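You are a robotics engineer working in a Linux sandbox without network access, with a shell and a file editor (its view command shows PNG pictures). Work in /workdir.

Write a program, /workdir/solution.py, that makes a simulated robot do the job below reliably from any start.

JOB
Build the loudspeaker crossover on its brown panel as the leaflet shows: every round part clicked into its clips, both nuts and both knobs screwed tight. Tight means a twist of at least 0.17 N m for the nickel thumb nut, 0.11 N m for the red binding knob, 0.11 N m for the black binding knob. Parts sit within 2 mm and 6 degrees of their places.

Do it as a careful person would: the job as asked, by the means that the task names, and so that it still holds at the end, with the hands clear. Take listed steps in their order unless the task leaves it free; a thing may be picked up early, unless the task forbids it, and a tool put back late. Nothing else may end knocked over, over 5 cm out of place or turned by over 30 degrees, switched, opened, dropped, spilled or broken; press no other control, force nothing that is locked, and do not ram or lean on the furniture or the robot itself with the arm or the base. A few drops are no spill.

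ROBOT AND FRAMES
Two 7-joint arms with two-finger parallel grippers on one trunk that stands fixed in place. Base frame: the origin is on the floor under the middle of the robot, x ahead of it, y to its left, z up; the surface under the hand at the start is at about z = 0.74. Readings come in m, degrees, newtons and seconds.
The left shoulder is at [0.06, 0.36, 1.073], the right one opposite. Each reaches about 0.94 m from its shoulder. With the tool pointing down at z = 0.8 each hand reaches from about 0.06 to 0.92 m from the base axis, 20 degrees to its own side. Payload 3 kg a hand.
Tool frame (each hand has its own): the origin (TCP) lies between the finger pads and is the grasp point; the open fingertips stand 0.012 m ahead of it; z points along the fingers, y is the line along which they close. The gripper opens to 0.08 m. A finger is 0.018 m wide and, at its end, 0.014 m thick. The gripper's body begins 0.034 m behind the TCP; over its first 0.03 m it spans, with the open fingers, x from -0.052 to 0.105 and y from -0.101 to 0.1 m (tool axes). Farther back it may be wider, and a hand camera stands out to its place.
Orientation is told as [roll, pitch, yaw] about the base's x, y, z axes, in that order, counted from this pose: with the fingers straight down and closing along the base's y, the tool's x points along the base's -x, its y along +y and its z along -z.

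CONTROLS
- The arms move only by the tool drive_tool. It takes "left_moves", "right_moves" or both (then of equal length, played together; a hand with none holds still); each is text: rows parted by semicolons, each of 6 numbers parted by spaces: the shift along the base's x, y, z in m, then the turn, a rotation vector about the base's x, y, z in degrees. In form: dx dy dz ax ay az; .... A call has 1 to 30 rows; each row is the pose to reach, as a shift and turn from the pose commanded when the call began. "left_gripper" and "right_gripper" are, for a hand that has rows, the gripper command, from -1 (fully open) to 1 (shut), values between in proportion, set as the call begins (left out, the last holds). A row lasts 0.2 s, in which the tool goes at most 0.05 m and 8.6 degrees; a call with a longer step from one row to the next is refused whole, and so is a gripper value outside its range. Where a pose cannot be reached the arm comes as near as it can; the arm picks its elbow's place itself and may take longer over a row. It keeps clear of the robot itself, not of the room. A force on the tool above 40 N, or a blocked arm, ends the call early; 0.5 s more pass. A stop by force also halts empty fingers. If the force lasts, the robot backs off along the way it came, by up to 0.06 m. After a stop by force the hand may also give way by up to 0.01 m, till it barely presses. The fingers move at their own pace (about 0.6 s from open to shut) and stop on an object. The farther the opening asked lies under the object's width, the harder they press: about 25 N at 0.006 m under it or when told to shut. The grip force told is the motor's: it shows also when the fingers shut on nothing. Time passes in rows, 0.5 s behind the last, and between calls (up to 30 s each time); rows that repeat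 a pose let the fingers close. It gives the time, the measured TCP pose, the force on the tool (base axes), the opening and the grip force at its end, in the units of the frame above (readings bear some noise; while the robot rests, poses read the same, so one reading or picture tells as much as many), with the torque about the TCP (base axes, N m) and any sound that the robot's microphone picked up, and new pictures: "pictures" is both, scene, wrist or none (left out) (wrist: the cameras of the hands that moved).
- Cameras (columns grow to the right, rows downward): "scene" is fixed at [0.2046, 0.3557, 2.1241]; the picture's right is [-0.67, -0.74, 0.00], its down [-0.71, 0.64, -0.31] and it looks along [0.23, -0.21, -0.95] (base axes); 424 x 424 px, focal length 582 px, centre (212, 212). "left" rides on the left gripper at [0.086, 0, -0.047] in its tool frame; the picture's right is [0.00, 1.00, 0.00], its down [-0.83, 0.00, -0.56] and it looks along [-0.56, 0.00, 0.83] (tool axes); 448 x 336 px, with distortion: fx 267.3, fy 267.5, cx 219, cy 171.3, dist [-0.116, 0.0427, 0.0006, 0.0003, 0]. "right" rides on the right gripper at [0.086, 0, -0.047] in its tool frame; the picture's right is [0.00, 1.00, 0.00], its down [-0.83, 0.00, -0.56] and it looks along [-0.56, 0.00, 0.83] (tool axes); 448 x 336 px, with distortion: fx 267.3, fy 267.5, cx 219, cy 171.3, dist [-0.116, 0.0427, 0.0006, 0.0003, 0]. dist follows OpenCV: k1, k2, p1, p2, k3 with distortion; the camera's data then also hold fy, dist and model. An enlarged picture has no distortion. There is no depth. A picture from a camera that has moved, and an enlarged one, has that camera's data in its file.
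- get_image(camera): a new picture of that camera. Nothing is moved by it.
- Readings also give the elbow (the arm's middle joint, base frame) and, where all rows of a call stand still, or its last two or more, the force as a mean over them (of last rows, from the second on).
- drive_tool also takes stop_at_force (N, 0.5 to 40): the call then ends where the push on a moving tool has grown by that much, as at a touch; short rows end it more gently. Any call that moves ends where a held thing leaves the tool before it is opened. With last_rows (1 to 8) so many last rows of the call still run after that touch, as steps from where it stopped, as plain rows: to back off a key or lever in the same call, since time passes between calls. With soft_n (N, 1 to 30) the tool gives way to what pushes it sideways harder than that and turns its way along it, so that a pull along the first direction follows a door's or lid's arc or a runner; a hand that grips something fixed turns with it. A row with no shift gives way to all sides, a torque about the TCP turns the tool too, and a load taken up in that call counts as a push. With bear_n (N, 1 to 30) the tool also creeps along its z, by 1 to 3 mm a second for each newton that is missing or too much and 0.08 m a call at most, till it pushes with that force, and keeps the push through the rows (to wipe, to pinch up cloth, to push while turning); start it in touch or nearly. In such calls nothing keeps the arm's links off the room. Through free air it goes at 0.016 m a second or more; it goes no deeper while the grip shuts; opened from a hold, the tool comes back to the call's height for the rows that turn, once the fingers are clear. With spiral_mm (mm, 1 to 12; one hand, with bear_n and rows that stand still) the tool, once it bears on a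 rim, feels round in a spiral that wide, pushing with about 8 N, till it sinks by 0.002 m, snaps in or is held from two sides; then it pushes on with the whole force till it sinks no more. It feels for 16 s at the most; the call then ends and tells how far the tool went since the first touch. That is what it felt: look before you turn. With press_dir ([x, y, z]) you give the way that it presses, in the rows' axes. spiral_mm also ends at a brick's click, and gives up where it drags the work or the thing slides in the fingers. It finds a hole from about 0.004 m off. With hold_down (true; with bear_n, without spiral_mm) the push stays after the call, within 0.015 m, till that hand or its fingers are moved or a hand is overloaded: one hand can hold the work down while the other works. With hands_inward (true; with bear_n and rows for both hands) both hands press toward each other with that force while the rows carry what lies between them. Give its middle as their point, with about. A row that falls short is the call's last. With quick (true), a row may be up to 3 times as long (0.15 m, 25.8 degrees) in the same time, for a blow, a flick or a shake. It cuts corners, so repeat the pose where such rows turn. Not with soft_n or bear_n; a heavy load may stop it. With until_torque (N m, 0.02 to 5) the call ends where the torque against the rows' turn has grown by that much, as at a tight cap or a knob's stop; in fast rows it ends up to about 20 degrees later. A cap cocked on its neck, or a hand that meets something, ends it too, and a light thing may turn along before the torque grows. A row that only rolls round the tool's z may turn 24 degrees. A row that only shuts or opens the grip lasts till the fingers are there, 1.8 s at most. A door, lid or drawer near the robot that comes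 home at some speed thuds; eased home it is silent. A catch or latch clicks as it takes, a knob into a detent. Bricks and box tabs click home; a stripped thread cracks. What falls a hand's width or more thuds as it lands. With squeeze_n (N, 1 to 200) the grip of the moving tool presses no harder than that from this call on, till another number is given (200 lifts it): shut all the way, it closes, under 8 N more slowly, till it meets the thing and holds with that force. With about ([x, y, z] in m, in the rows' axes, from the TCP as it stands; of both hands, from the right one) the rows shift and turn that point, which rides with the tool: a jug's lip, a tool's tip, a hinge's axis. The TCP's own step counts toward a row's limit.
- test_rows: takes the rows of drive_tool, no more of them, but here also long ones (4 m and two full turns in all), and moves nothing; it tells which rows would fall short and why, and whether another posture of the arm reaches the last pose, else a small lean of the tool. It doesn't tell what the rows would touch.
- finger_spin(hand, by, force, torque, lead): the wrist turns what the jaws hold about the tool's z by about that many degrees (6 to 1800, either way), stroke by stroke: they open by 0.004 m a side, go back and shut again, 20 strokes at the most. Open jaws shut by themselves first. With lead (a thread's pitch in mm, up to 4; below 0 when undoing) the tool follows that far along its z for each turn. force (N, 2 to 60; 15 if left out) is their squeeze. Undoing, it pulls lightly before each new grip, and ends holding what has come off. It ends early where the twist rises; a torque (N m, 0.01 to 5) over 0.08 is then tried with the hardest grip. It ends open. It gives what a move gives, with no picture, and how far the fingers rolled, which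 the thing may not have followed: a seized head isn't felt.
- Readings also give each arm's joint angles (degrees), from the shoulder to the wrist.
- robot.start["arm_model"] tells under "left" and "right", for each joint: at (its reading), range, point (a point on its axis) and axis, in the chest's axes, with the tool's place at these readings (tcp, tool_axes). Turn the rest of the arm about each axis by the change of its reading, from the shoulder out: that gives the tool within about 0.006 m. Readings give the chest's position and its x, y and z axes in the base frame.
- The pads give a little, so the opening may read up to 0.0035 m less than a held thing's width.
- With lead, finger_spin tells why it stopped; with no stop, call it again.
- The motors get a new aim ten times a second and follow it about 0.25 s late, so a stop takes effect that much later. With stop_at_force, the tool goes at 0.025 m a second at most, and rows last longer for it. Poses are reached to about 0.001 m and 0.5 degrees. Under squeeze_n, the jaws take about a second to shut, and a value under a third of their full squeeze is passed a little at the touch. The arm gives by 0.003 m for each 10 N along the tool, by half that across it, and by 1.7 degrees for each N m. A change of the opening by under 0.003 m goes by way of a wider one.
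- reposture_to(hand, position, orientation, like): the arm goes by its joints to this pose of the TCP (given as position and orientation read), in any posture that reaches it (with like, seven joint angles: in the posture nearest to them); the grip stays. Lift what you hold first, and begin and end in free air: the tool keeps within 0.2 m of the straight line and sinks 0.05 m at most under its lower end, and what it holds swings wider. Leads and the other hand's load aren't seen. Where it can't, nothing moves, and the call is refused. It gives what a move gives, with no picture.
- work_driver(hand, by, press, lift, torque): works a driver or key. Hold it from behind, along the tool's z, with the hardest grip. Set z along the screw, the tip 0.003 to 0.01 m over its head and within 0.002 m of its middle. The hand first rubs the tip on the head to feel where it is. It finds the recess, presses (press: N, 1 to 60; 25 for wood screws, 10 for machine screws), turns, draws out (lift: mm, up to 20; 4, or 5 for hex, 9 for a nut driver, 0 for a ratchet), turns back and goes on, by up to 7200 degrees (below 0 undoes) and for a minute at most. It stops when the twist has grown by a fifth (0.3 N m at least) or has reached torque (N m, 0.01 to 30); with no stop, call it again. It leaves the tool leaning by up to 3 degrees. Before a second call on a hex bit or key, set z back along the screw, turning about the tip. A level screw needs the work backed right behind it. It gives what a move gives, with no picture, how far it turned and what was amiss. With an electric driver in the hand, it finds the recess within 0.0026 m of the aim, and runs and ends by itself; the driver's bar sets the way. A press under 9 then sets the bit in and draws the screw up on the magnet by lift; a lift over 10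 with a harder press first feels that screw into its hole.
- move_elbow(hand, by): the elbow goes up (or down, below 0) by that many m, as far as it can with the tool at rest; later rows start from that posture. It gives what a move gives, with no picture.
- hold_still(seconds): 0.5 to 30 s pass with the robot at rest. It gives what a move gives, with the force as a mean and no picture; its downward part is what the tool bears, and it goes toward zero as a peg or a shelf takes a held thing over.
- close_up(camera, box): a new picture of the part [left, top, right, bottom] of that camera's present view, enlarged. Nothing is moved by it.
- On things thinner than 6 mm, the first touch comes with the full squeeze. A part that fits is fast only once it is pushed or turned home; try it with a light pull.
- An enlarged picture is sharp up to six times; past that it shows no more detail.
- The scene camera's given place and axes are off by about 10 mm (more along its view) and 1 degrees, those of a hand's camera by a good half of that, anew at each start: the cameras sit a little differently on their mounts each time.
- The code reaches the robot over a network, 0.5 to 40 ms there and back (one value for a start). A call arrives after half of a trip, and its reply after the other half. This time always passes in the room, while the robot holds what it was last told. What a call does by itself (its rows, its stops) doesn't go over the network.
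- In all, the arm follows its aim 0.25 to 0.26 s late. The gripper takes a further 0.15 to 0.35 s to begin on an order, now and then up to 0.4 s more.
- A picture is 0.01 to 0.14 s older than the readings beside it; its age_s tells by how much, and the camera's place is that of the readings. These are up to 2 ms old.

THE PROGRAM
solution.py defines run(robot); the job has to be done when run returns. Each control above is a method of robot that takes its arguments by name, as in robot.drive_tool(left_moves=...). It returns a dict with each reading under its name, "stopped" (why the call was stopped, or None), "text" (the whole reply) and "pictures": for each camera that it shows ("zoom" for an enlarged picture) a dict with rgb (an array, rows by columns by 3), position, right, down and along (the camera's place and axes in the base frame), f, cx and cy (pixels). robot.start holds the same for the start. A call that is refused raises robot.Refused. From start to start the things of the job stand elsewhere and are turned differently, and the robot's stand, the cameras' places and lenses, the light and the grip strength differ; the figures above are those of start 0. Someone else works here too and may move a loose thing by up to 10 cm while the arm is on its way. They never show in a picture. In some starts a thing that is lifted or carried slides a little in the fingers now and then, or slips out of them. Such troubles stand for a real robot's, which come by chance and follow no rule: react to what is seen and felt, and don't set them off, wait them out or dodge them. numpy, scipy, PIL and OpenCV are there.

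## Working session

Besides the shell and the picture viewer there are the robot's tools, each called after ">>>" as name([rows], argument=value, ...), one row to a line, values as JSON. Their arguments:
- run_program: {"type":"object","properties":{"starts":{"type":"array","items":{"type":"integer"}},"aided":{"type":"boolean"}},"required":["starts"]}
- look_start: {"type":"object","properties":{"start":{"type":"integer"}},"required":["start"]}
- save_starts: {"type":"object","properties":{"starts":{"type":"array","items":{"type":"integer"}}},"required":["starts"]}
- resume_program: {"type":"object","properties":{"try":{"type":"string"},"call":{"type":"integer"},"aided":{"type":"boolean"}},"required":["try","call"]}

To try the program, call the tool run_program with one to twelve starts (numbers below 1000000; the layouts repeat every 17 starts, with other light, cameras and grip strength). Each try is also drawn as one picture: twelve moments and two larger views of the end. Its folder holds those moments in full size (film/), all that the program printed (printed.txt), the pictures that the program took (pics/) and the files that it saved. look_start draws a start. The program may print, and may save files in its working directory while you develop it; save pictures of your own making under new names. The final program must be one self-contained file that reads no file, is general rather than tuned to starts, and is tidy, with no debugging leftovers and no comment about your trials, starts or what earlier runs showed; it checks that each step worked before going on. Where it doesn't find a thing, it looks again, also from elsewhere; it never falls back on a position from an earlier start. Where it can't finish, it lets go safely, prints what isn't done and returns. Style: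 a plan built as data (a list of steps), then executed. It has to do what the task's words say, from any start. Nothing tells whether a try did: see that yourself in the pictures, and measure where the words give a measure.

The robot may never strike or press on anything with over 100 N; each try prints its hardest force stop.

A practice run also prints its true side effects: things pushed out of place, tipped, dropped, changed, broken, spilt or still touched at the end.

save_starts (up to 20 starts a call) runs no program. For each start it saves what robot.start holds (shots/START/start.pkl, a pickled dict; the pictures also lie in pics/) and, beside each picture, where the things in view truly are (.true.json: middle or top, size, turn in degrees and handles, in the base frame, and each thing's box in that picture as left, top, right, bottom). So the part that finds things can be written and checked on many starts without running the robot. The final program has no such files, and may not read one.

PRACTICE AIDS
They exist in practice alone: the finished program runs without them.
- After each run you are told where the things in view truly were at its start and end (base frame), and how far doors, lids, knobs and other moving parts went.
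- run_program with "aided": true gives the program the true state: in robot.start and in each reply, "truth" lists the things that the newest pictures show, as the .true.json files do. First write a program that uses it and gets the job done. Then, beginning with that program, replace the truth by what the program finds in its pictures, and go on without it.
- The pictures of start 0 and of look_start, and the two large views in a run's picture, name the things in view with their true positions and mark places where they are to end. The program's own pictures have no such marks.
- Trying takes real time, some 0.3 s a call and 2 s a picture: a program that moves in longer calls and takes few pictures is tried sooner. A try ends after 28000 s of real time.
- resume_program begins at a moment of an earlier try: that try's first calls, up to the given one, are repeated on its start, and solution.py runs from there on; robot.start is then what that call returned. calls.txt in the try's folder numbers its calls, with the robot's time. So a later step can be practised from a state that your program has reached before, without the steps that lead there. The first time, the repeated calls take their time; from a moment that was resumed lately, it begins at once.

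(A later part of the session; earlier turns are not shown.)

View /workdir/v/sc0.png

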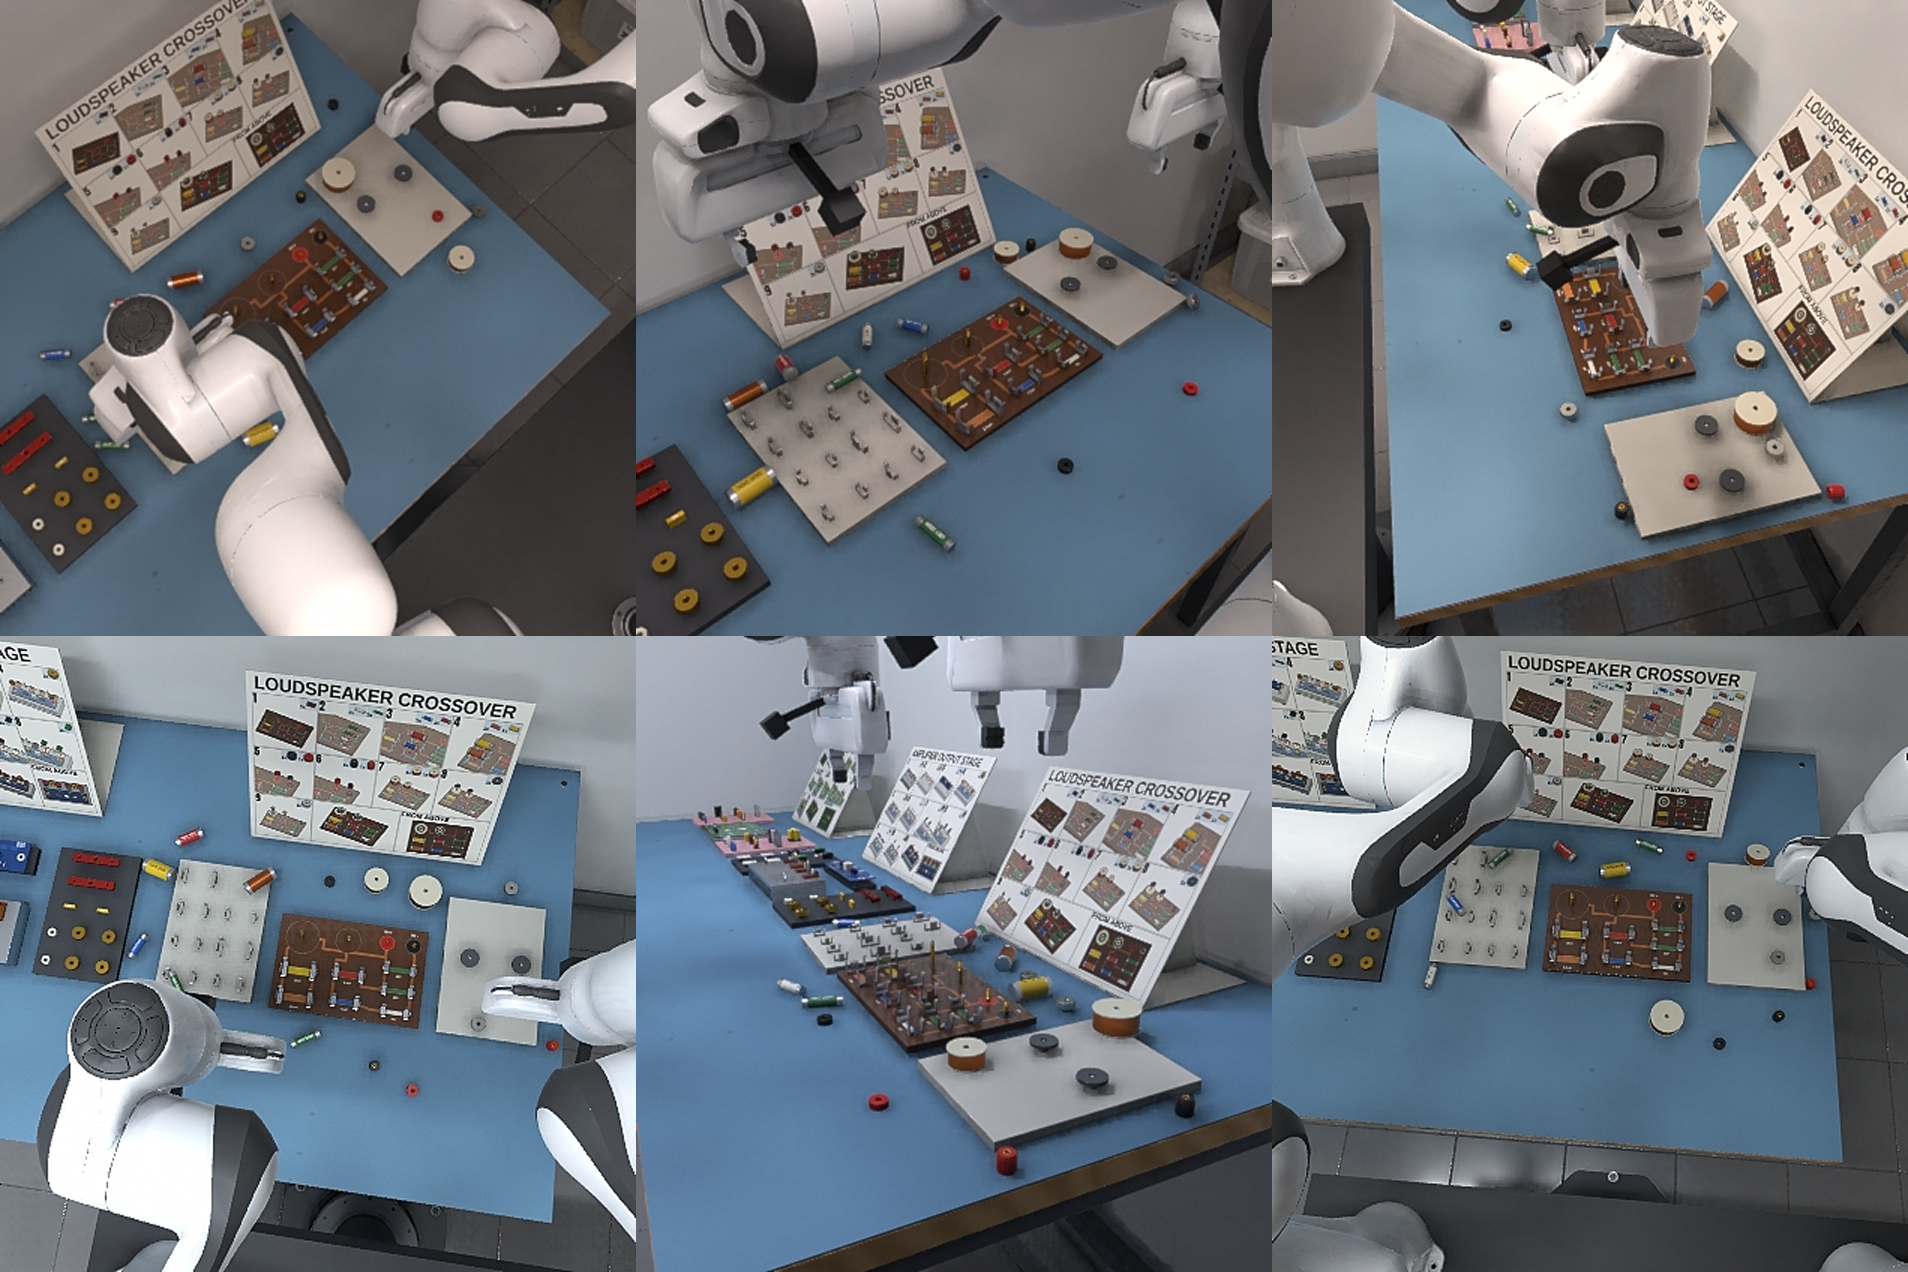

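View /workdir/v/sc1.png

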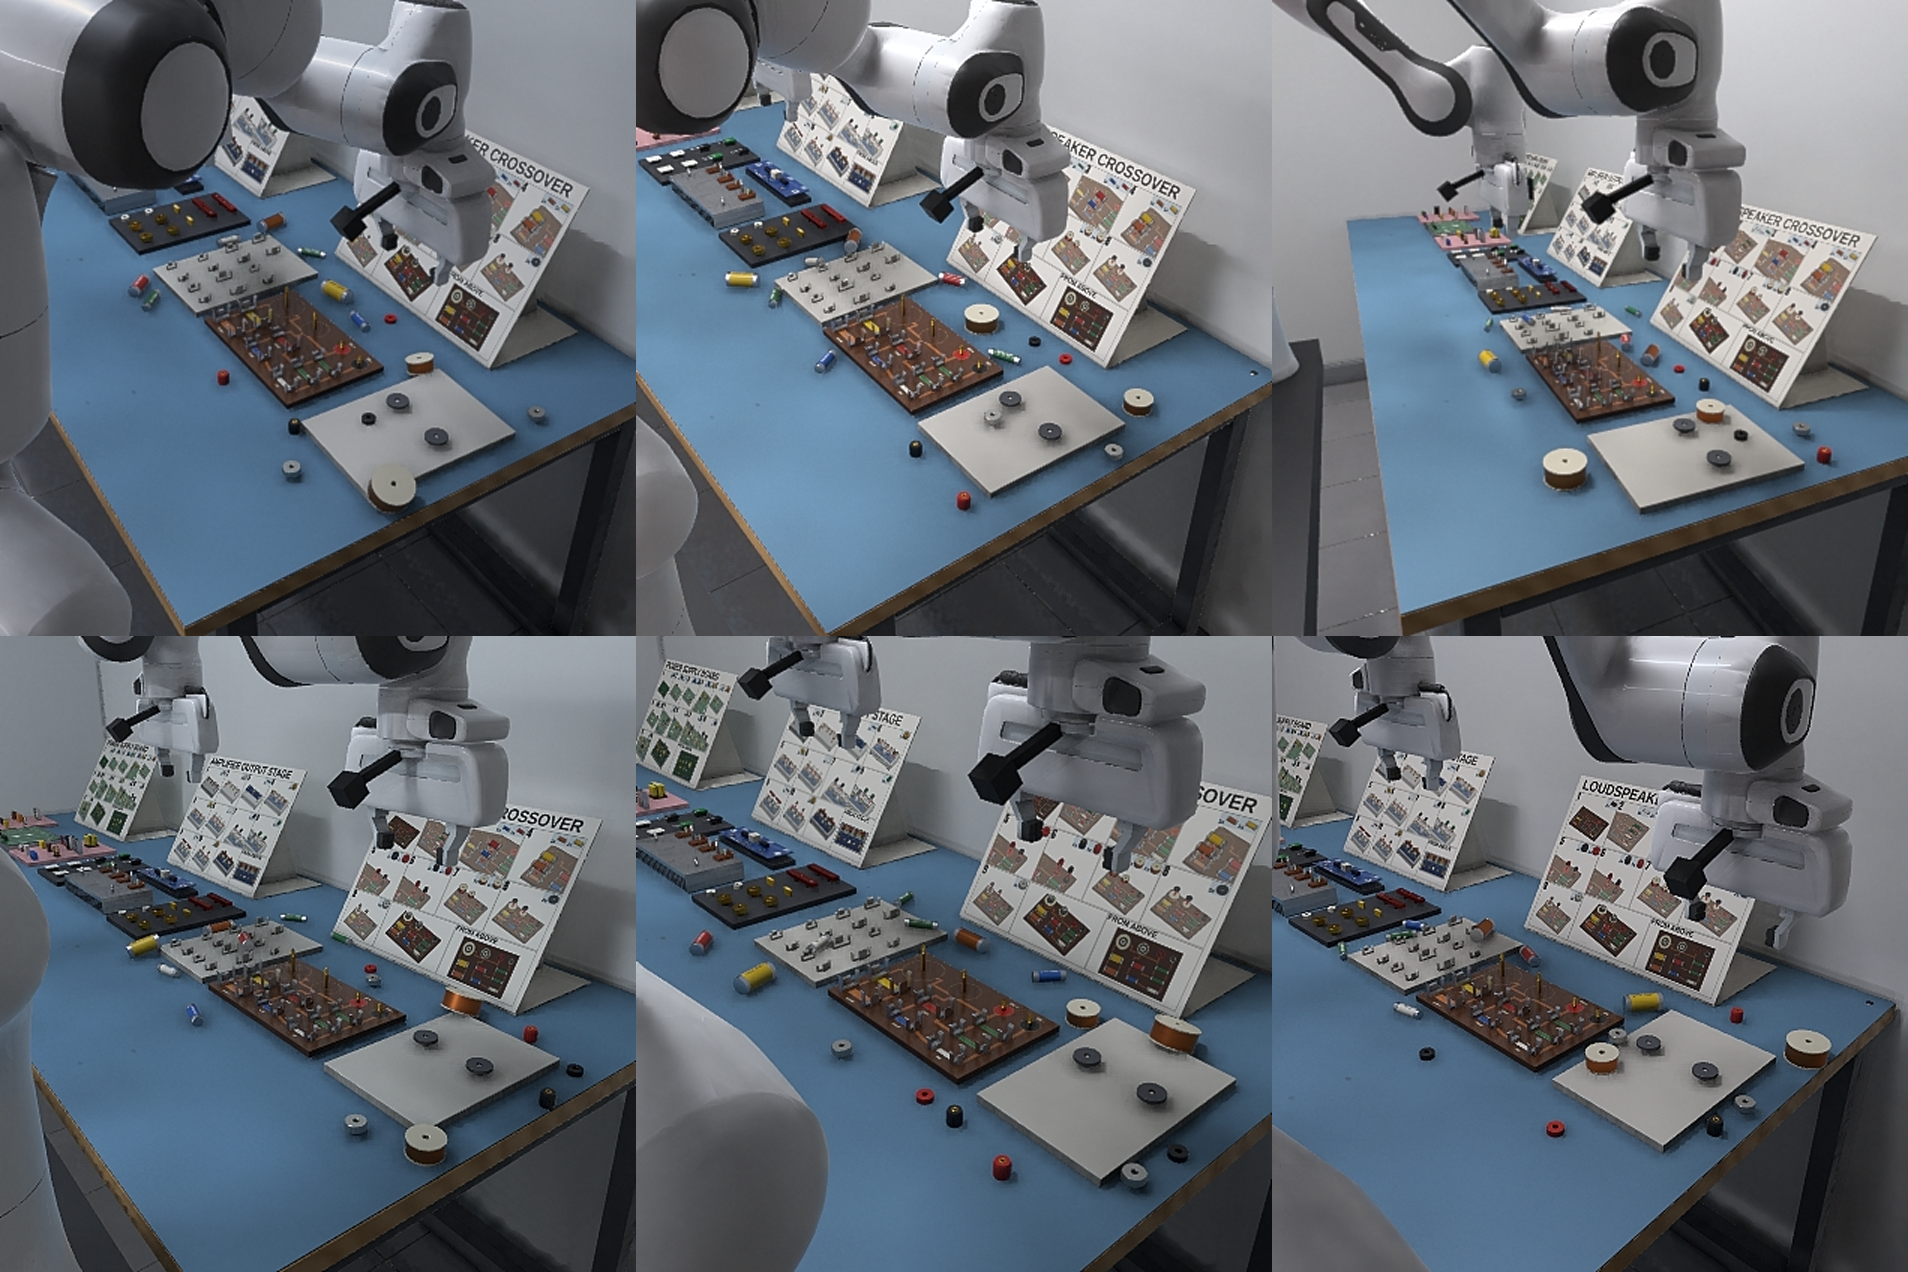

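```bash
cd /workdir; python3 -c "
import json,pickle
for i in range(17):
    T={}
    for c in ['scene','left','right']:
        for t in json.load(open(f'shots/{i}/pics/000_{c}.true.json'))['things']:
            T[(t['name'],tuple(t['centre']))]=t
    d=pickle.load(open(f'shots/{i}/start.pkl','rb'))
    print(i, d['left_position'], d['right_position'], d['left_orientation'], d['right_orientation'], d['chest position'], [ (round(p['f']),p['rgb'].shape[:2]) for p in d['pictures'].values()])
    print('   ', '; '.join(f\"{''.join(w[:3] for w in k[0].split())} {k[1][0]:.2f},{k[1][1]:.2f},{k[1][2]:.3f}\"+(f' t{t[\"tilt\"]}' if t['tilt'] else '') for k,t in sorted(T.items())))
"
```

```text
0 [0.5086, 0.2942, 0.9908] [0.5883, -0.2497, 0.9991] [0.0, 0.0, 0.0] [0.0, 0.0, 0.0] [-0.0, 0.0002, 1.073] [(582, (424, 424)), (267, (336, 448)), (267, (336, 448))]
    blaposcol 0.80,-0.26,0.744; blufilcap 0.75,0.39,0.748; cladis 0.61,-0.25,0.762; cladis 0.61,-0.16,0.762; grepowres 0.57,0.41,0.747; grepowres 0.62,0.40,0.747 t23; irocoi 0.71,0.15,0.752; laraircoi 0.68,-0.16,0.765; nicthunut 0.47,-0.30,0.747; nicthunut 0.69,0.03,0.747; redbinkno 0.72,-0.30,0.749; redposcol 0.51,-0.24,0.756; redtwecap 0.74,0.25,0.750; smaaircoi 0.43,-0.22,0.750; whispefus 0.55,0.29,0.759 t23; yelfilcap 0.43,0.23,0.753
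1 [0.5662, 0.357, 1.0864] [0.4942, -0.1488, 1.0267] [0.0, 0.0, 0.0] [0.0, 0.0, 0.0] [0.0001, -0.0002, 1.073] [(469, (424, 424)), (267, (336, 448)), (267, (336, 448))]
    blaposcol 0.38,0.14,0.744; blufilcap 0.70,0.13,0.748; cladis 0.61,-0.20,0.762; cladis 0.61,-0.11,0.762; grepowres 0.41,0.32,0.747; grepowres 0.66,0.27,0.759; irocoi 0.73,0.39,0.752; laraircoi 0.67,-0.20,0.765; nicthunut 0.47,-0.24,0.750 t50; nicthunut 0.52,-0.26,0.747; redbinkno 0.75,-0.01,0.749; redposcol 0.36,-0.09,0.744; redtwecap 0.74,0.32,0.756 t16; smaaircoi 0.74,-0.10,0.750; whispefus 0.72,0.19,0.747; yelfilcap 0.59,0.45,0.753
2 [0.5279, 0.1948, 1.0407] [0.5148, -0.1847, 1.0097] [0.0, 0.0, 0.0] [0.0, 0.0, 0.0] [-0.0001, 0.0001, 1.073] [(435, (424, 424)), (267, (336, 448)), (267, (336, 448))]
    blaposcol 0.39,0.08,0.744; blufilcap 0.72,0.18,0.748; cladis 0.62,-0.19,0.762; cladis 0.62,-0.28,0.762; grepowres 0.45,0.40,0.747; grepowres 0.48,0.29,0.759; irocoi 0.73,0.06,0.752; laraircoi 0.69,-0.19,0.765; nicthunut 0.45,-0.11,0.747; nicthunut 0.69,-0.25,0.759; redbinkno 0.75,-0.32,0.749 t90; redposcol 0.57,-0.27,0.756; redtwecap 0.59,0.40,0.750; smaaircoi 0.74,-0.07,0.750; whispefus 0.66,0.41,0.747; yelfilcap 0.43,0.21,0.753
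3 [0.4425, 0.3016, 1.0699] [0.5416, -0.1103, 1.0495] [0.0, 0.0, 0.0] [0.0, 0.0, 0.0] [0.0, -0.0002, 1.0731] [(395, (424, 424)), (267, (336, 448)), (267, (336, 448))]
    blaposcol 0.77,0.20,0.744; blufilcap 0.60,0.52,0.748; cladis 0.66,-0.15,0.762; cladis 0.66,-0.06,0.762; grepowres 0.48,0.20,0.747; grepowres 0.54,0.43,0.759; irocoi 0.74,0.32,0.764; laraircoi 0.77,0.03,0.753; nicthunut 0.55,-0.09,0.759; nicthunut 0.80,-0.13,0.747; redbinkno 0.53,-0.22,0.749; redposcol 0.42,0.01,0.744; redtwecap 0.81,0.46,0.750; smaaircoi 0.78,0.11,0.750; whispefus 0.49,0.38,0.747; yelfilcap 0.74,0.50,0.753
4 [0.5104, 0.2159, 1.0213] [0.5209, -0.1925, 1.0875] [0.0, 0.0, 0.0] [0.0, 0.0, 0.0] [-0.0001, 0.0001, 1.0731] [(478, (424, 424)), (267, (336, 448)), (267, (336, 448))]
    blaposcol 0.42,0.09,0.744; blufilcap 0.57,0.45,0.748; cladis 0.61,-0.20,0.762; cladis 0.61,-0.11,0.762; grepowres 0.43,0.14,0.747; grepowres 0.75,0.30,0.747 t75; irocoi 0.72,0.17,0.752; laraircoi 0.71,-0.10,0.765; nicthunut 0.70,-0.01,0.747; nicthunut 0.71,0.09,0.747; redbinkno 0.47,-0.27,0.749; redposcol 0.41,-0.12,0.744; redtwecap 0.70,0.25,0.762; smaaircoi 0.52,-0.10,0.762; whispefus 0.41,0.21,0.747; yelfilcap 0.69,0.04,0.753
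5 [0.6291, 0.268, 1.0746] [0.5963, -0.2593, 0.984] [0.0, 0.0, 0.0] [0.0, 0.0, 0.0] [-0.0001, -0.0, 1.0729] [(410, (424, 424)), (267, (336, 448)), (267, (336, 448))]
    blaposcol 0.42,-0.14,0.744; blufilcap 0.63,0.34,0.760; cladis 0.66,-0.25,0.762; cladis 0.66,-0.16,0.762; grepowres 0.74,0.27,0.759; grepowres 0.79,-0.01,0.747; irocoi 0.70,0.42,0.752; laraircoi 0.46,-0.05,0.753; nicthunut 0.58,-0.24,0.759; nicthunut 0.67,-0.31,0.747; redbinkno 0.54,-0.30,0.749; redposcol 0.78,-0.09,0.744; redtwecap 0.77,0.15,0.750; smaaircoi 0.79,-0.21,0.756 t18; whispefus 0.50,0.36,0.747; yelfilcap 0.73,0.06,0.753
6 [0.5655, 0.3491, 1.0111] [0.6075, -0.1404, 1.0405] [0.0, 0.0, 0.0] [0.0, 0.0, 0.0] [-0.0, 0.0001, 1.073] [(582, (424, 424)), (267, (336, 448)), (267, (336, 448))]
    blaposcol 0.60,-0.08,0.756; blufilcap 0.74,0.14,0.748; cladis 0.65,-0.16,0.762; cladis 0.65,-0.07,0.762; grepowres 0.48,0.38,0.747 t50; grepowres 0.80,0.37,0.747; irocoi 0.79,0.51,0.752; laraircoi 0.54,-0.21,0.763 t22; nicthunut 0.46,-0.10,0.747; nicthunut 0.81,-0.19,0.747; redbinkno 0.48,0.12,0.749; redposcol 0.79,0.12,0.744; redtwecap 0.48,0.43,0.750; smaaircoi 0.74,-0.02,0.757 t20; whispefus 0.69,0.49,0.747; yelfilcap 0.75,0.23,0.753
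7 [0.5969, 0.3559, 1.0469] [0.607, -0.2197, 1.0438] [0.0, 0.0, 0.0] [0.0, 0.0, 0.0] [-0.0001, 0.0, 1.073] [(582, (424, 424)), (267, (336, 448)), (267, (336, 448))]
    blaposcol 0.79,-0.10,0.744; blufilcap 0.49,0.05,0.748; cladis 0.65,-0.30,0.762; cladis 0.65,-0.21,0.762; grepowres 0.51,0.27,0.747 t23; grepowres 0.72,-0.11,0.747; irocoi 0.73,0.36,0.752 t128; laraircoi 0.75,-0.01,0.753; nicthunut 0.60,-0.23,0.759; nicthunut 0.70,-0.37,0.747; redbinkno 0.48,-0.32,0.749; redposcol 0.80,-0.17,0.744; redtwecap 0.80,0.13,0.750; smaaircoi 0.81,-0.31,0.750; whispefus 0.62,0.33,0.754 t34; yelfilcap 0.49,0.34,0.753
8 [0.5034, 0.2431, 0.993] [0.5939, -0.1726, 1.0221] [0.0, 0.0, 0.0] [0.0, 0.0, 0.0] [-0.0002, -0.0, 1.0731] [(385, (424, 424)), (267, (336, 448)), (267, (336, 448))]
    blaposcol 0.72,-0.18,0.756; blufilcap 0.58,0.38,0.760; cladis 0.65,-0.22,0.762; cladis 0.65,-0.13,0.762; grepowres 0.50,0.41,0.747; grepowres 0.83,0.37,0.747 t77; irocoi 0.74,0.13,0.752; laraircoi 0.47,-0.15,0.753; nicthunut 0.47,0.08,0.747; nicthunut 0.82,-0.19,0.747; redbinkno 0.80,-0.25,0.749; redposcol 0.77,0.07,0.744; redtwecap 0.73,0.20,0.750; smaaircoi 0.71,-0.11,0.762; whispefus 0.68,0.45,0.747; yelfilcap 0.46,0.22,0.753
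9 [0.5284, 0.2204, 1.0526] [0.544, -0.2859, 1.0244] [0.0, 0.0, 0.0] [0.0, 0.0, 0.0] [0.0, 0.0001, 1.0731] [(455, (424, 424)), (267, (336, 448)), (267, (336, 448))]
    blaposcol 0.72,-0.41,0.744; blufilcap 0.41,-0.00,0.748; cladis 0.61,-0.35,0.762; cladis 0.61,-0.26,0.762; grepowres 0.77,0.26,0.747; grepowres 0.78,0.11,0.747 t67; irocoi 0.62,0.28,0.752; laraircoi 0.72,-0.22,0.762 t22; nicthunut 0.43,-0.34,0.747; nicthunut 0.69,-0.07,0.747; redbinkno 0.74,-0.33,0.749; redposcol 0.73,-0.02,0.744; redtwecap 0.61,0.17,0.762; smaaircoi 0.46,-0.41,0.750; whispefus 0.46,0.17,0.747; yelfilcap 0.46,0.27,0.759 t14
10 [0.5523, 0.2082, 1.0648] [0.4911, -0.2562, 1.0556] [0.0, 0.0, 0.0] [0.0, 0.0, 0.0] [0.0001, 0.0001, 1.0731] [(509, (424, 424)), (267, (336, 448)), (267, (336, 448))]
    blaposcol 0.57,-0.36,0.744 t180; blufilcap 0.74,-0.04,0.748; cladis 0.61,-0.30,0.762; cladis 0.61,-0.21,0.762; grepowres 0.69,0.19,0.759; grepowres 0.75,0.30,0.747; irocoi 0.72,0.11,0.752; laraircoi 0.72,-0.25,0.762 t21; nicthunut 0.41,-0.00,0.747; nicthunut 0.50,-0.36,0.747; redbinkno 0.42,-0.27,0.749; redposcol 0.43,-0.13,0.744; redtwecap 0.41,0.36,0.750; smaaircoi 0.69,-0.14,0.750; whispefus 0.53,0.23,0.759; yelfilcap 0.42,0.21,0.753
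11 [0.5943, 0.2885, 1.0538] [0.612, -0.2424, 0.9846] [0.0, 0.0, 0.0] [0.0, 0.0, 0.0] [-0.0, -0.0001, 1.0729] [(452, (424, 424)), (267, (336, 448)), (267, (336, 448))]
    blaposcol 0.46,0.09,0.744; blufilcap 0.68,0.46,0.748; cladis 0.66,-0.20,0.762; cladis 0.66,-0.11,0.762; grepowres 0.53,0.45,0.747; grepowres 0.62,0.41,0.759; irocoi 0.73,0.33,0.764; laraircoi 0.81,-0.26,0.753; nicthunut 0.64,-0.07,0.759; nicthunut 0.65,-0.26,0.747; redbinkno 0.82,-0.14,0.749; redposcol 0.47,-0.13,0.744; redtwecap 0.74,0.21,0.750; smaaircoi 0.59,-0.09,0.762; whispefus 0.50,0.20,0.747; yelfilcap 0.75,-0.03,0.753
12 [0.5011, 0.4793, 1.0266] [0.409, -0.035, 1.0633] [0.0, 0.0, 0.0] [0.0, 0.0, 0.0] [-0.0002, -0.0001, 1.073] [(440, (424, 424)), (267, (336, 448)), (267, (336, 448))]
    blaposcol 0.80,-0.10,0.744; blufilcap 0.70,0.30,0.760; cladis 0.66,-0.15,0.762; cladis 0.66,-0.06,0.762; grepowres 0.46,0.31,0.747; grepowres 0.48,0.47,0.747; irocoi 0.48,0.37,0.752; laraircoi 0.77,0.05,0.753; nicthunut 0.56,-0.20,0.747; nicthunut 0.62,-0.23,0.747 t180; redbinkno 0.47,-0.06,0.749; redposcol 0.38,0.01,0.744; redtwecap 0.79,0.28,0.750; smaaircoi 0.77,-0.22,0.750; whispefus 0.83,0.46,0.747; yelfilcap 0.80,0.42,0.753 t92
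13 [0.5074, 0.3197, 1.0785] [0.6119, -0.186, 1.0671] [0.0, 0.0, 0.0] [0.0, 0.0, 0.0] [0.0002, -0.0, 1.0729] [(438, (424, 424)), (267, (336, 448)), (267, (336, 448))]
    blaposcol 0.73,-0.11,0.756; blufilcap 0.79,0.19,0.748; cladis 0.66,-0.20,0.762; cladis 0.66,-0.11,0.762; grepowres 0.72,0.46,0.747; grepowres 0.74,0.28,0.759; irocoi 0.55,0.37,0.764; laraircoi 0.76,-0.04,0.753; nicthunut 0.55,-0.22,0.759; nicthunut 0.65,-0.27,0.747; redbinkno 0.71,-0.17,0.761; redposcol 0.76,0.03,0.744; redtwecap 0.63,0.45,0.750; smaaircoi 0.80,-0.26,0.750; whispefus 0.76,0.35,0.759; yelfilcap 0.52,0.46,0.753
14 [0.4063, 0.3236, 1.0752] [0.4092, -0.0326, 1.0693] [0.0, 0.0, 0.0] [0.0, 0.0, 0.0] [-0.0002, -0.0001, 1.0728] [(582, (424, 424)), (267, (336, 448)), (267, (336, 448))]
    blaposcol 0.76,0.20,0.744; blufilcap 0.58,0.33,0.760; cladis 0.66,-0.20,0.762; cladis 0.66,-0.11,0.762; grepowres 0.52,0.46,0.747; grepowres 0.78,0.39,0.747; irocoi 0.69,0.46,0.752 t148; laraircoi 0.46,0.06,0.753; nicthunut 0.54,-0.23,0.759; nicthunut 0.80,-0.22,0.747; redbinkno 0.50,-0.12,0.749; redposcol 0.78,-0.04,0.744; redtwecap 0.45,0.37,0.750; smaaircoi 0.72,-0.11,0.762; whispefus 0.53,0.36,0.759; yelfilcap 0.63,0.46,0.753
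15 [0.6092, 0.2133, 0.9886] [0.5914, -0.2169, 1.0646] [0.0, 0.0, 0.0] [0.0, 0.0, 0.0] [0.0001, 0.0, 1.073] [(541, (424, 424)), (267, (336, 448)), (267, (336, 448))]
    blaposcol 0.72,0.07,0.744; blufilcap 0.44,0.35,0.748; cladis 0.61,-0.25,0.762; cladis 0.61,-0.16,0.762; grepowres 0.55,0.40,0.747; grepowres 0.73,0.23,0.747; irocoi 0.44,0.25,0.752; laraircoi 0.75,-0.28,0.753; nicthunut 0.41,-0.20,0.747; nicthunut 0.73,-0.12,0.747; redbinkno 0.52,-0.31,0.749; redposcol 0.81,-0.22,0.744; redtwecap 0.68,0.20,0.762; smaaircoi 0.52,-0.21,0.762; whispefus 0.41,0.15,0.747; yelfilcap 0.56,0.24,0.769
16 [0.5985, 0.134, 1.0213] [0.5177, -0.3487, 0.9813] [0.0, 0.0, 0.0] [0.0, 0.0, 0.0] [0.0, -0.0002, 1.0729] [(582, (424, 424)), (267, (336, 448)), (267, (336, 448))]
    blaposcol 0.74,-0.12,0.744; blufilcap 0.78,0.28,0.748; cladis 0.48,-0.31,0.762; cladis 0.48,-0.22,0.762; grepowres 0.42,-0.01,0.747; grepowres 0.43,0.22,0.747; irocoi 0.68,0.35,0.752; laraircoi 0.78,-0.31,0.753; nicthunut 0.37,-0.34,0.759; nicthunut 0.42,-0.23,0.759; redbinkno 0.77,-0.26,0.749; redposcol 0.34,-0.30,0.749 t41; redtwecap 0.59,0.33,0.762; smaaircoi 0.54,-0.33,0.762; whispefus 0.70,0.10,0.747; yelfilcap 0.75,-0.01,0.753
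```

```bash
cd /workdir; cat > solution.py <<'EOF'
import numpy as np, cv2, pickle
def run(robot):
    s = robot.start
    print([m for m in dir(robot) if not m.startswith('_')])
    print(s.keys())
    print(s.get('truth'))
    # leaflet from the scene camera (start 3)
    for i,box in enumerate([[160,15,260,115],[260,15,360,115],[160,75,260,175],[250,75,350,175],[175,175,295,270],[290,165,375,275],[100,140,190,250]]):
        r = robot.close_up(camera='scene', box=box)
        print(r['text'], {k:(v if k!='rgb' else v.shape) for k,v in r['pictures']['zoom'].items()})
EOF
```

```text
(no output)
```

>>> run_program(starts=[3], aided=true)

```text
start 3: the program ran to its end; ended at 0 s after 7 calls; force stops 0; side effects: none; picture: runs/002_start3/film.png
truly, at the start (base frame, m): large air coil middle [0.766, 0.025, 0.753], turned -54.0 degrees; clamp disc middle [0.657, -0.063, 0.762], turned -90.0 degrees; small air coil middle [0.777, 0.113, 0.75], turned -155.0 degrees; clamp disc middle [0.657, -0.151, 0.762], turned -90.0 degrees; red post collar middle [0.422, 0.008, 0.744], turned 136.0 degrees; black post collar middle [0.766, 0.195, 0.744], turned 122.0 degrees; green power resistor middle [0.482, 0.198, 0.747], turned -59.0 degrees; blue film capacitor middle [0.601, 0.516, 0.748], turned -24.0 degrees; white speaker fuse middle [0.488, 0.38, 0.747], turned 18.0 degrees; yellow film capacitor middle [0.743, 0.502, 0.753], turned -106.0 degrees; red tweeter capacitor middle [0.813, 0.461, 0.75], turned 122.0 degrees; green power resistor middle [0.54, 0.429, 0.759], turned -145.0 degrees; iron-cored coil middle [0.745, 0.317, 0.764], turned -48.0 degrees; nickel thumb nut middle [0.546, -0.087, 0.759], turned 171.0 degrees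; nickel thumb nut middle [0.795, -0.126, 0.747], turned 147.0 degrees; red binding knob middle [0.529, -0.218, 0.749], turned -125.0 degrees
truly, at the end (base frame, m): large air coil middle [0.766, 0.025, 0.753], turned -54.0 degrees; clamp disc middle [0.657, -0.063, 0.762], turned -90.0 degrees; small air coil middle [0.777, 0.113, 0.75], turned -155.0 degrees; clamp disc middle [0.657, -0.151, 0.762], turned -90.0 degrees; red post collar middle [0.422, 0.008, 0.744], turned 136.0 degrees; black post collar middle [0.766, 0.195, 0.744], turned 122.0 degrees; green power resistor middle [0.482, 0.198, 0.747], turned -59.0 degrees; blue film capacitor middle [0.601, 0.516, 0.748], turned -24.0 degrees; white speaker fuse middle [0.488, 0.38, 0.747], turned 18.0 degrees; yellow film capacitor middle [0.743, 0.502, 0.753], turned -106.0 degrees; red tweeter capacitor middle [0.813, 0.461, 0.75], turned 122.0 degrees; green power resistor middle [0.54, 0.429, 0.759], turned -145.0 degrees; iron-cored coil middle [0.745, 0.317, 0.764], turned -48.0 degrees; nickel thumb nut middle [0.546, -0.087, 0.759], turned 171.0 degrees; nickel thumb nut middle [0.795, -0.126, 0.747], turned 147.0 degrees; red binding knob middle [0.529, -0.218, 0.749], turned -125.0 degrees
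.024, 0.024, 0.015], 'yaw': 171.0, 'tilt': 0, 'foot_top_z': [0.752, 0.767]}, {'name': 'nickel thumb nut', 'centre': [0.795, -0.126, 0.747], 'size': [0.024, 0.024, 0.015], 'yaw': 147.0, 'tilt': 0, 'foot_top_z': [0.74, 0.755]}, {'name': 'red binding knob', 'centre': [0.529, -0.218, 0.749], 'size': [0.018, 0.018, 0.018], 'yaw': -125.0, 'tilt': 0, 'foot_top_z': [0.74, 0.758]}]
4.24 times; it has an f, cx and cy of its own {'position': array([0.4293, 0.1496, 1.7718]), 'right': array([ 0.137 , -0.9906,  0.    ]), 'down': array([-0.9731, -0.1346, -0.1872]), 'along': array([ 0.1855,  0.0257, -0.9823]), 'f': 1673.6, 'cx': 220.5, 'cy': 835.3, 'age_s': 0.034, 'rgb': (424, 424, 3)}
4.24 times; it has an f, cx and cy of its own {'position': array([0.4293, 0.1496, 1.7718]), 'right': array([ 0.137 , -0.9906,  0.    ]), 'down': array([-0.9731, -0.1346, -0.1872]), 'along': array([ 0.1855,  0.0257, -0.9823]), 'f': 1673.6, 'cx': -203.5, 'cy': 835.3, 'age_s': 0.021, 'rgb': (424, 424, 3)}
4.24 times; it has an f, cx and cy of its own {'position': array([0.4293, 0.1496, 1.7718]), 'right': array([ 0.137 , -0.9906,  0.    ]), 'down': array([-0.9731, -0.1346, -0.1872]), 'along': array([ 0.1855,  0.0257, -0.9823]), 'f': 1673.6, 'cx': 220.5, 'cy': 580.9, 'age_s': 0.051, 'rgb': (424, 424, 3)}
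4.24 times; it has an f, cx and cy of its own {'position': array([0.4293, 0.1496, 1.7718]), 'right': array([ 0.137 , -0.9906,  0.    ]), 'down': array([-0.9731, -0.1346, -0.1872]), 'along': array([ 0.1855,  0.0257, -0.9823]), 'f': 1673.6, 'cx': -161.1, 'cy': 580.9, 'age_s': 0.028, 'rgb': (424, 424, 3)}
3.53 times; it has an f, cx and cy of its own {'position': array([0.4293, 0.1496, 1.7718]), 'right': array([ 0.137 , -0.9906,  0.    ]), 'down': array([-0.9731, -0.1346, -0.1872]), 'along': array([ 0.1855,  0.0257, -0.9823]), 'f': 1394.6, 'cx': 130.7, 'cy': 174.9, 'age_s': 0.025, 'rgb': (424, 424, 3)}
3.85 times; it has an f, cx and cy of its own {'position': array([0.4293, 0.1496, 1.7718]), 'right': array([ 0.137 , -0.9906,  0.    ]), 'down': array([-0.9731, -0.1346, -0.1872]), 'along': array([ 0.1855,  0.0257, -0.9823]), 'f': 1521.4, 'cx': -252.5, 'cy': 181.2, 'age_s': 0.022, 'rgb': (424, 424, 3)}
3.85 times; it has an f, cx and cy of its own {'position': array([0.4293, 0.1496, 1.7718]), 'right': array([ 0.137 , -0.9906,  0.    ]), 'down': array([-0.9731, -0.1346, -0.1872]), 'along': array([ 0.1855,  0.0257, -0.9823]), 'f': 1521.4, 'cx': 470.3, 'cy': 277.5, 'age_s': 0.052, 'rgb': (424, 424, 3)}
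```

```bash
cd /workdir; ls -R runs/002_start3; cat runs/002_start3/printed.txt | cut -c1-700 | head -5; cat runs/002_start3/calls.txt; python3 -c "
import cv2,glob,numpy as np
f=sorted(glob.glob('runs/002_start3/pics/*zoom*.png'))
print(f)
ims=[cv2.resize(cv2.imread(x),(848,848),interpolation=cv2.INTER_CUBIC) for x in f[:4]]
cv2.imwrite('v/a.png',np.vstack([np.hstack(ims[:2]),np.hstack(ims[2:])]))
"
```

```text
runs/002_start3:
calls.txt
film
film.png
pics
printed.txt
solution.py

runs/002_start3/film:
00_0s.png
01_0s.png
02_0s.png
03_0s.png
04_0s.png
05_0s.png
06_0s.png
07_0s.png
08_0s.png
09_0s.png
10_0s.png
11_0s.png

runs/002_start3/pics:
000_left.json
000_left.png
000_right.json
000_right.png
000_scene.json
000_scene.png
001_zoom.json
001_zoom.png
002_zoom.json
002_zoom.png
003_zoom.json
003_zoom.png
004_zoom.json
004_zoom.png
005_zoom.json
005_zoom.png
006_zoom.json
006_zoom.png
007_zoom.json
007_zoom.png
['Refused', 'start']
dict_keys(['stopped', 'text', 'time_s', 'left_position', 'left_orientation', 'left_wrist_force', 'left_torque', 'left_grip_width', 'left_finger_force', 'left_joint angles', 'left_elbow', 'right_position', 'right_orientation', 'right_wrist_force', 'right_torque', 'right_grip_width', 'right_finger_force', 'right_joint angles', 'right_elbow', 'chest position', 'chest axes', 'truth', 'pictures', 'arm_model'])
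[{'name': 'large air coil', 'centre': [0.766, 0.025, 0.753], 'size': [0.056, 0.056, 0.026], 'yaw': -54.0, 'tilt': 0, 'foot_top_z': [0.74, 0.766]}, {'name': 'clamp disc', 'centre': [0.657, -0.063, 0.762], 'size': [0.032, 0.032, 0.005], 'yaw': -90.0, 'tilt': 0, 'foot_top_z': [0.76, 0.765]}, {'name': 'small air coil', 'centre': [0.777, 0.113, 0.75], 'size': [0.042, 0.042, 0.02], 'yaw': -155.0, 'tilt': 0, 'foot_top_z': [0.74, 0.76]}, {'name': 'clamp disc', 'centre': [0.657, -0.151, 0.762], 'size': [0.032, 0.032, 0.005], 'yaw': -90.0, 'tilt': 0, 'foot_top_z': [0.76, 0.765]}, {'name': 'red post collar', 'centre': [0.422, 0.008, 0.744], 'size': [0.02, 0.02, 0.008], 'yaw': 136.0, 'tilt': 0, 'foot_to
4.24 times; it has an f, cx and cy of its own {'position': array([0.4293, 0.1496, 1.7718]), 'right': array([ 0.137 , -0.9906,  0.    ]), 'down': array([-0.9731, -0.1346, -0.1872]), 'along': array([ 0.1855,  0.0257, -0.9823]), 'f': 1673.6, 'cx': 220.5, 'cy': 835.3, 'age_s': 0.034, 'rgb': (424, 424, 3)}
4.24 times; it has an f, cx and cy of its own {'position': array([0.4293, 0.1496, 1.7718]), 'right': array([ 0.137 , -0.9906,  0.    ]), 'down': array([-0.9731, -0.1346, -0.1872]), 'along': array([ 0.1855,  0.0257, -0.9823]), 'f': 1673.6, 'cx': -203.5, 'cy': 835.3, 'age_s': 0.021, 'rgb': (424, 424, 3)}
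1 0.0 s close_up
2 0.1 s close_up
3 0.1 s close_up
4 0.1 s close_up
5 0.1 s close_up
6 0.1 s close_up
7 0.2 s close_up
['runs/002_start3/pics/001_zoom.png', 'runs/002_start3/pics/002_zoom.png', 'runs/002_start3/pics/003_zoom.png', 'runs/002_start3/pics/004_zoom.png', 'runs/002_start3/pics/005_zoom.png', 'runs/002_start3/pics/006_zoom.png', 'runs/002_start3/pics/007_zoom.png']
```

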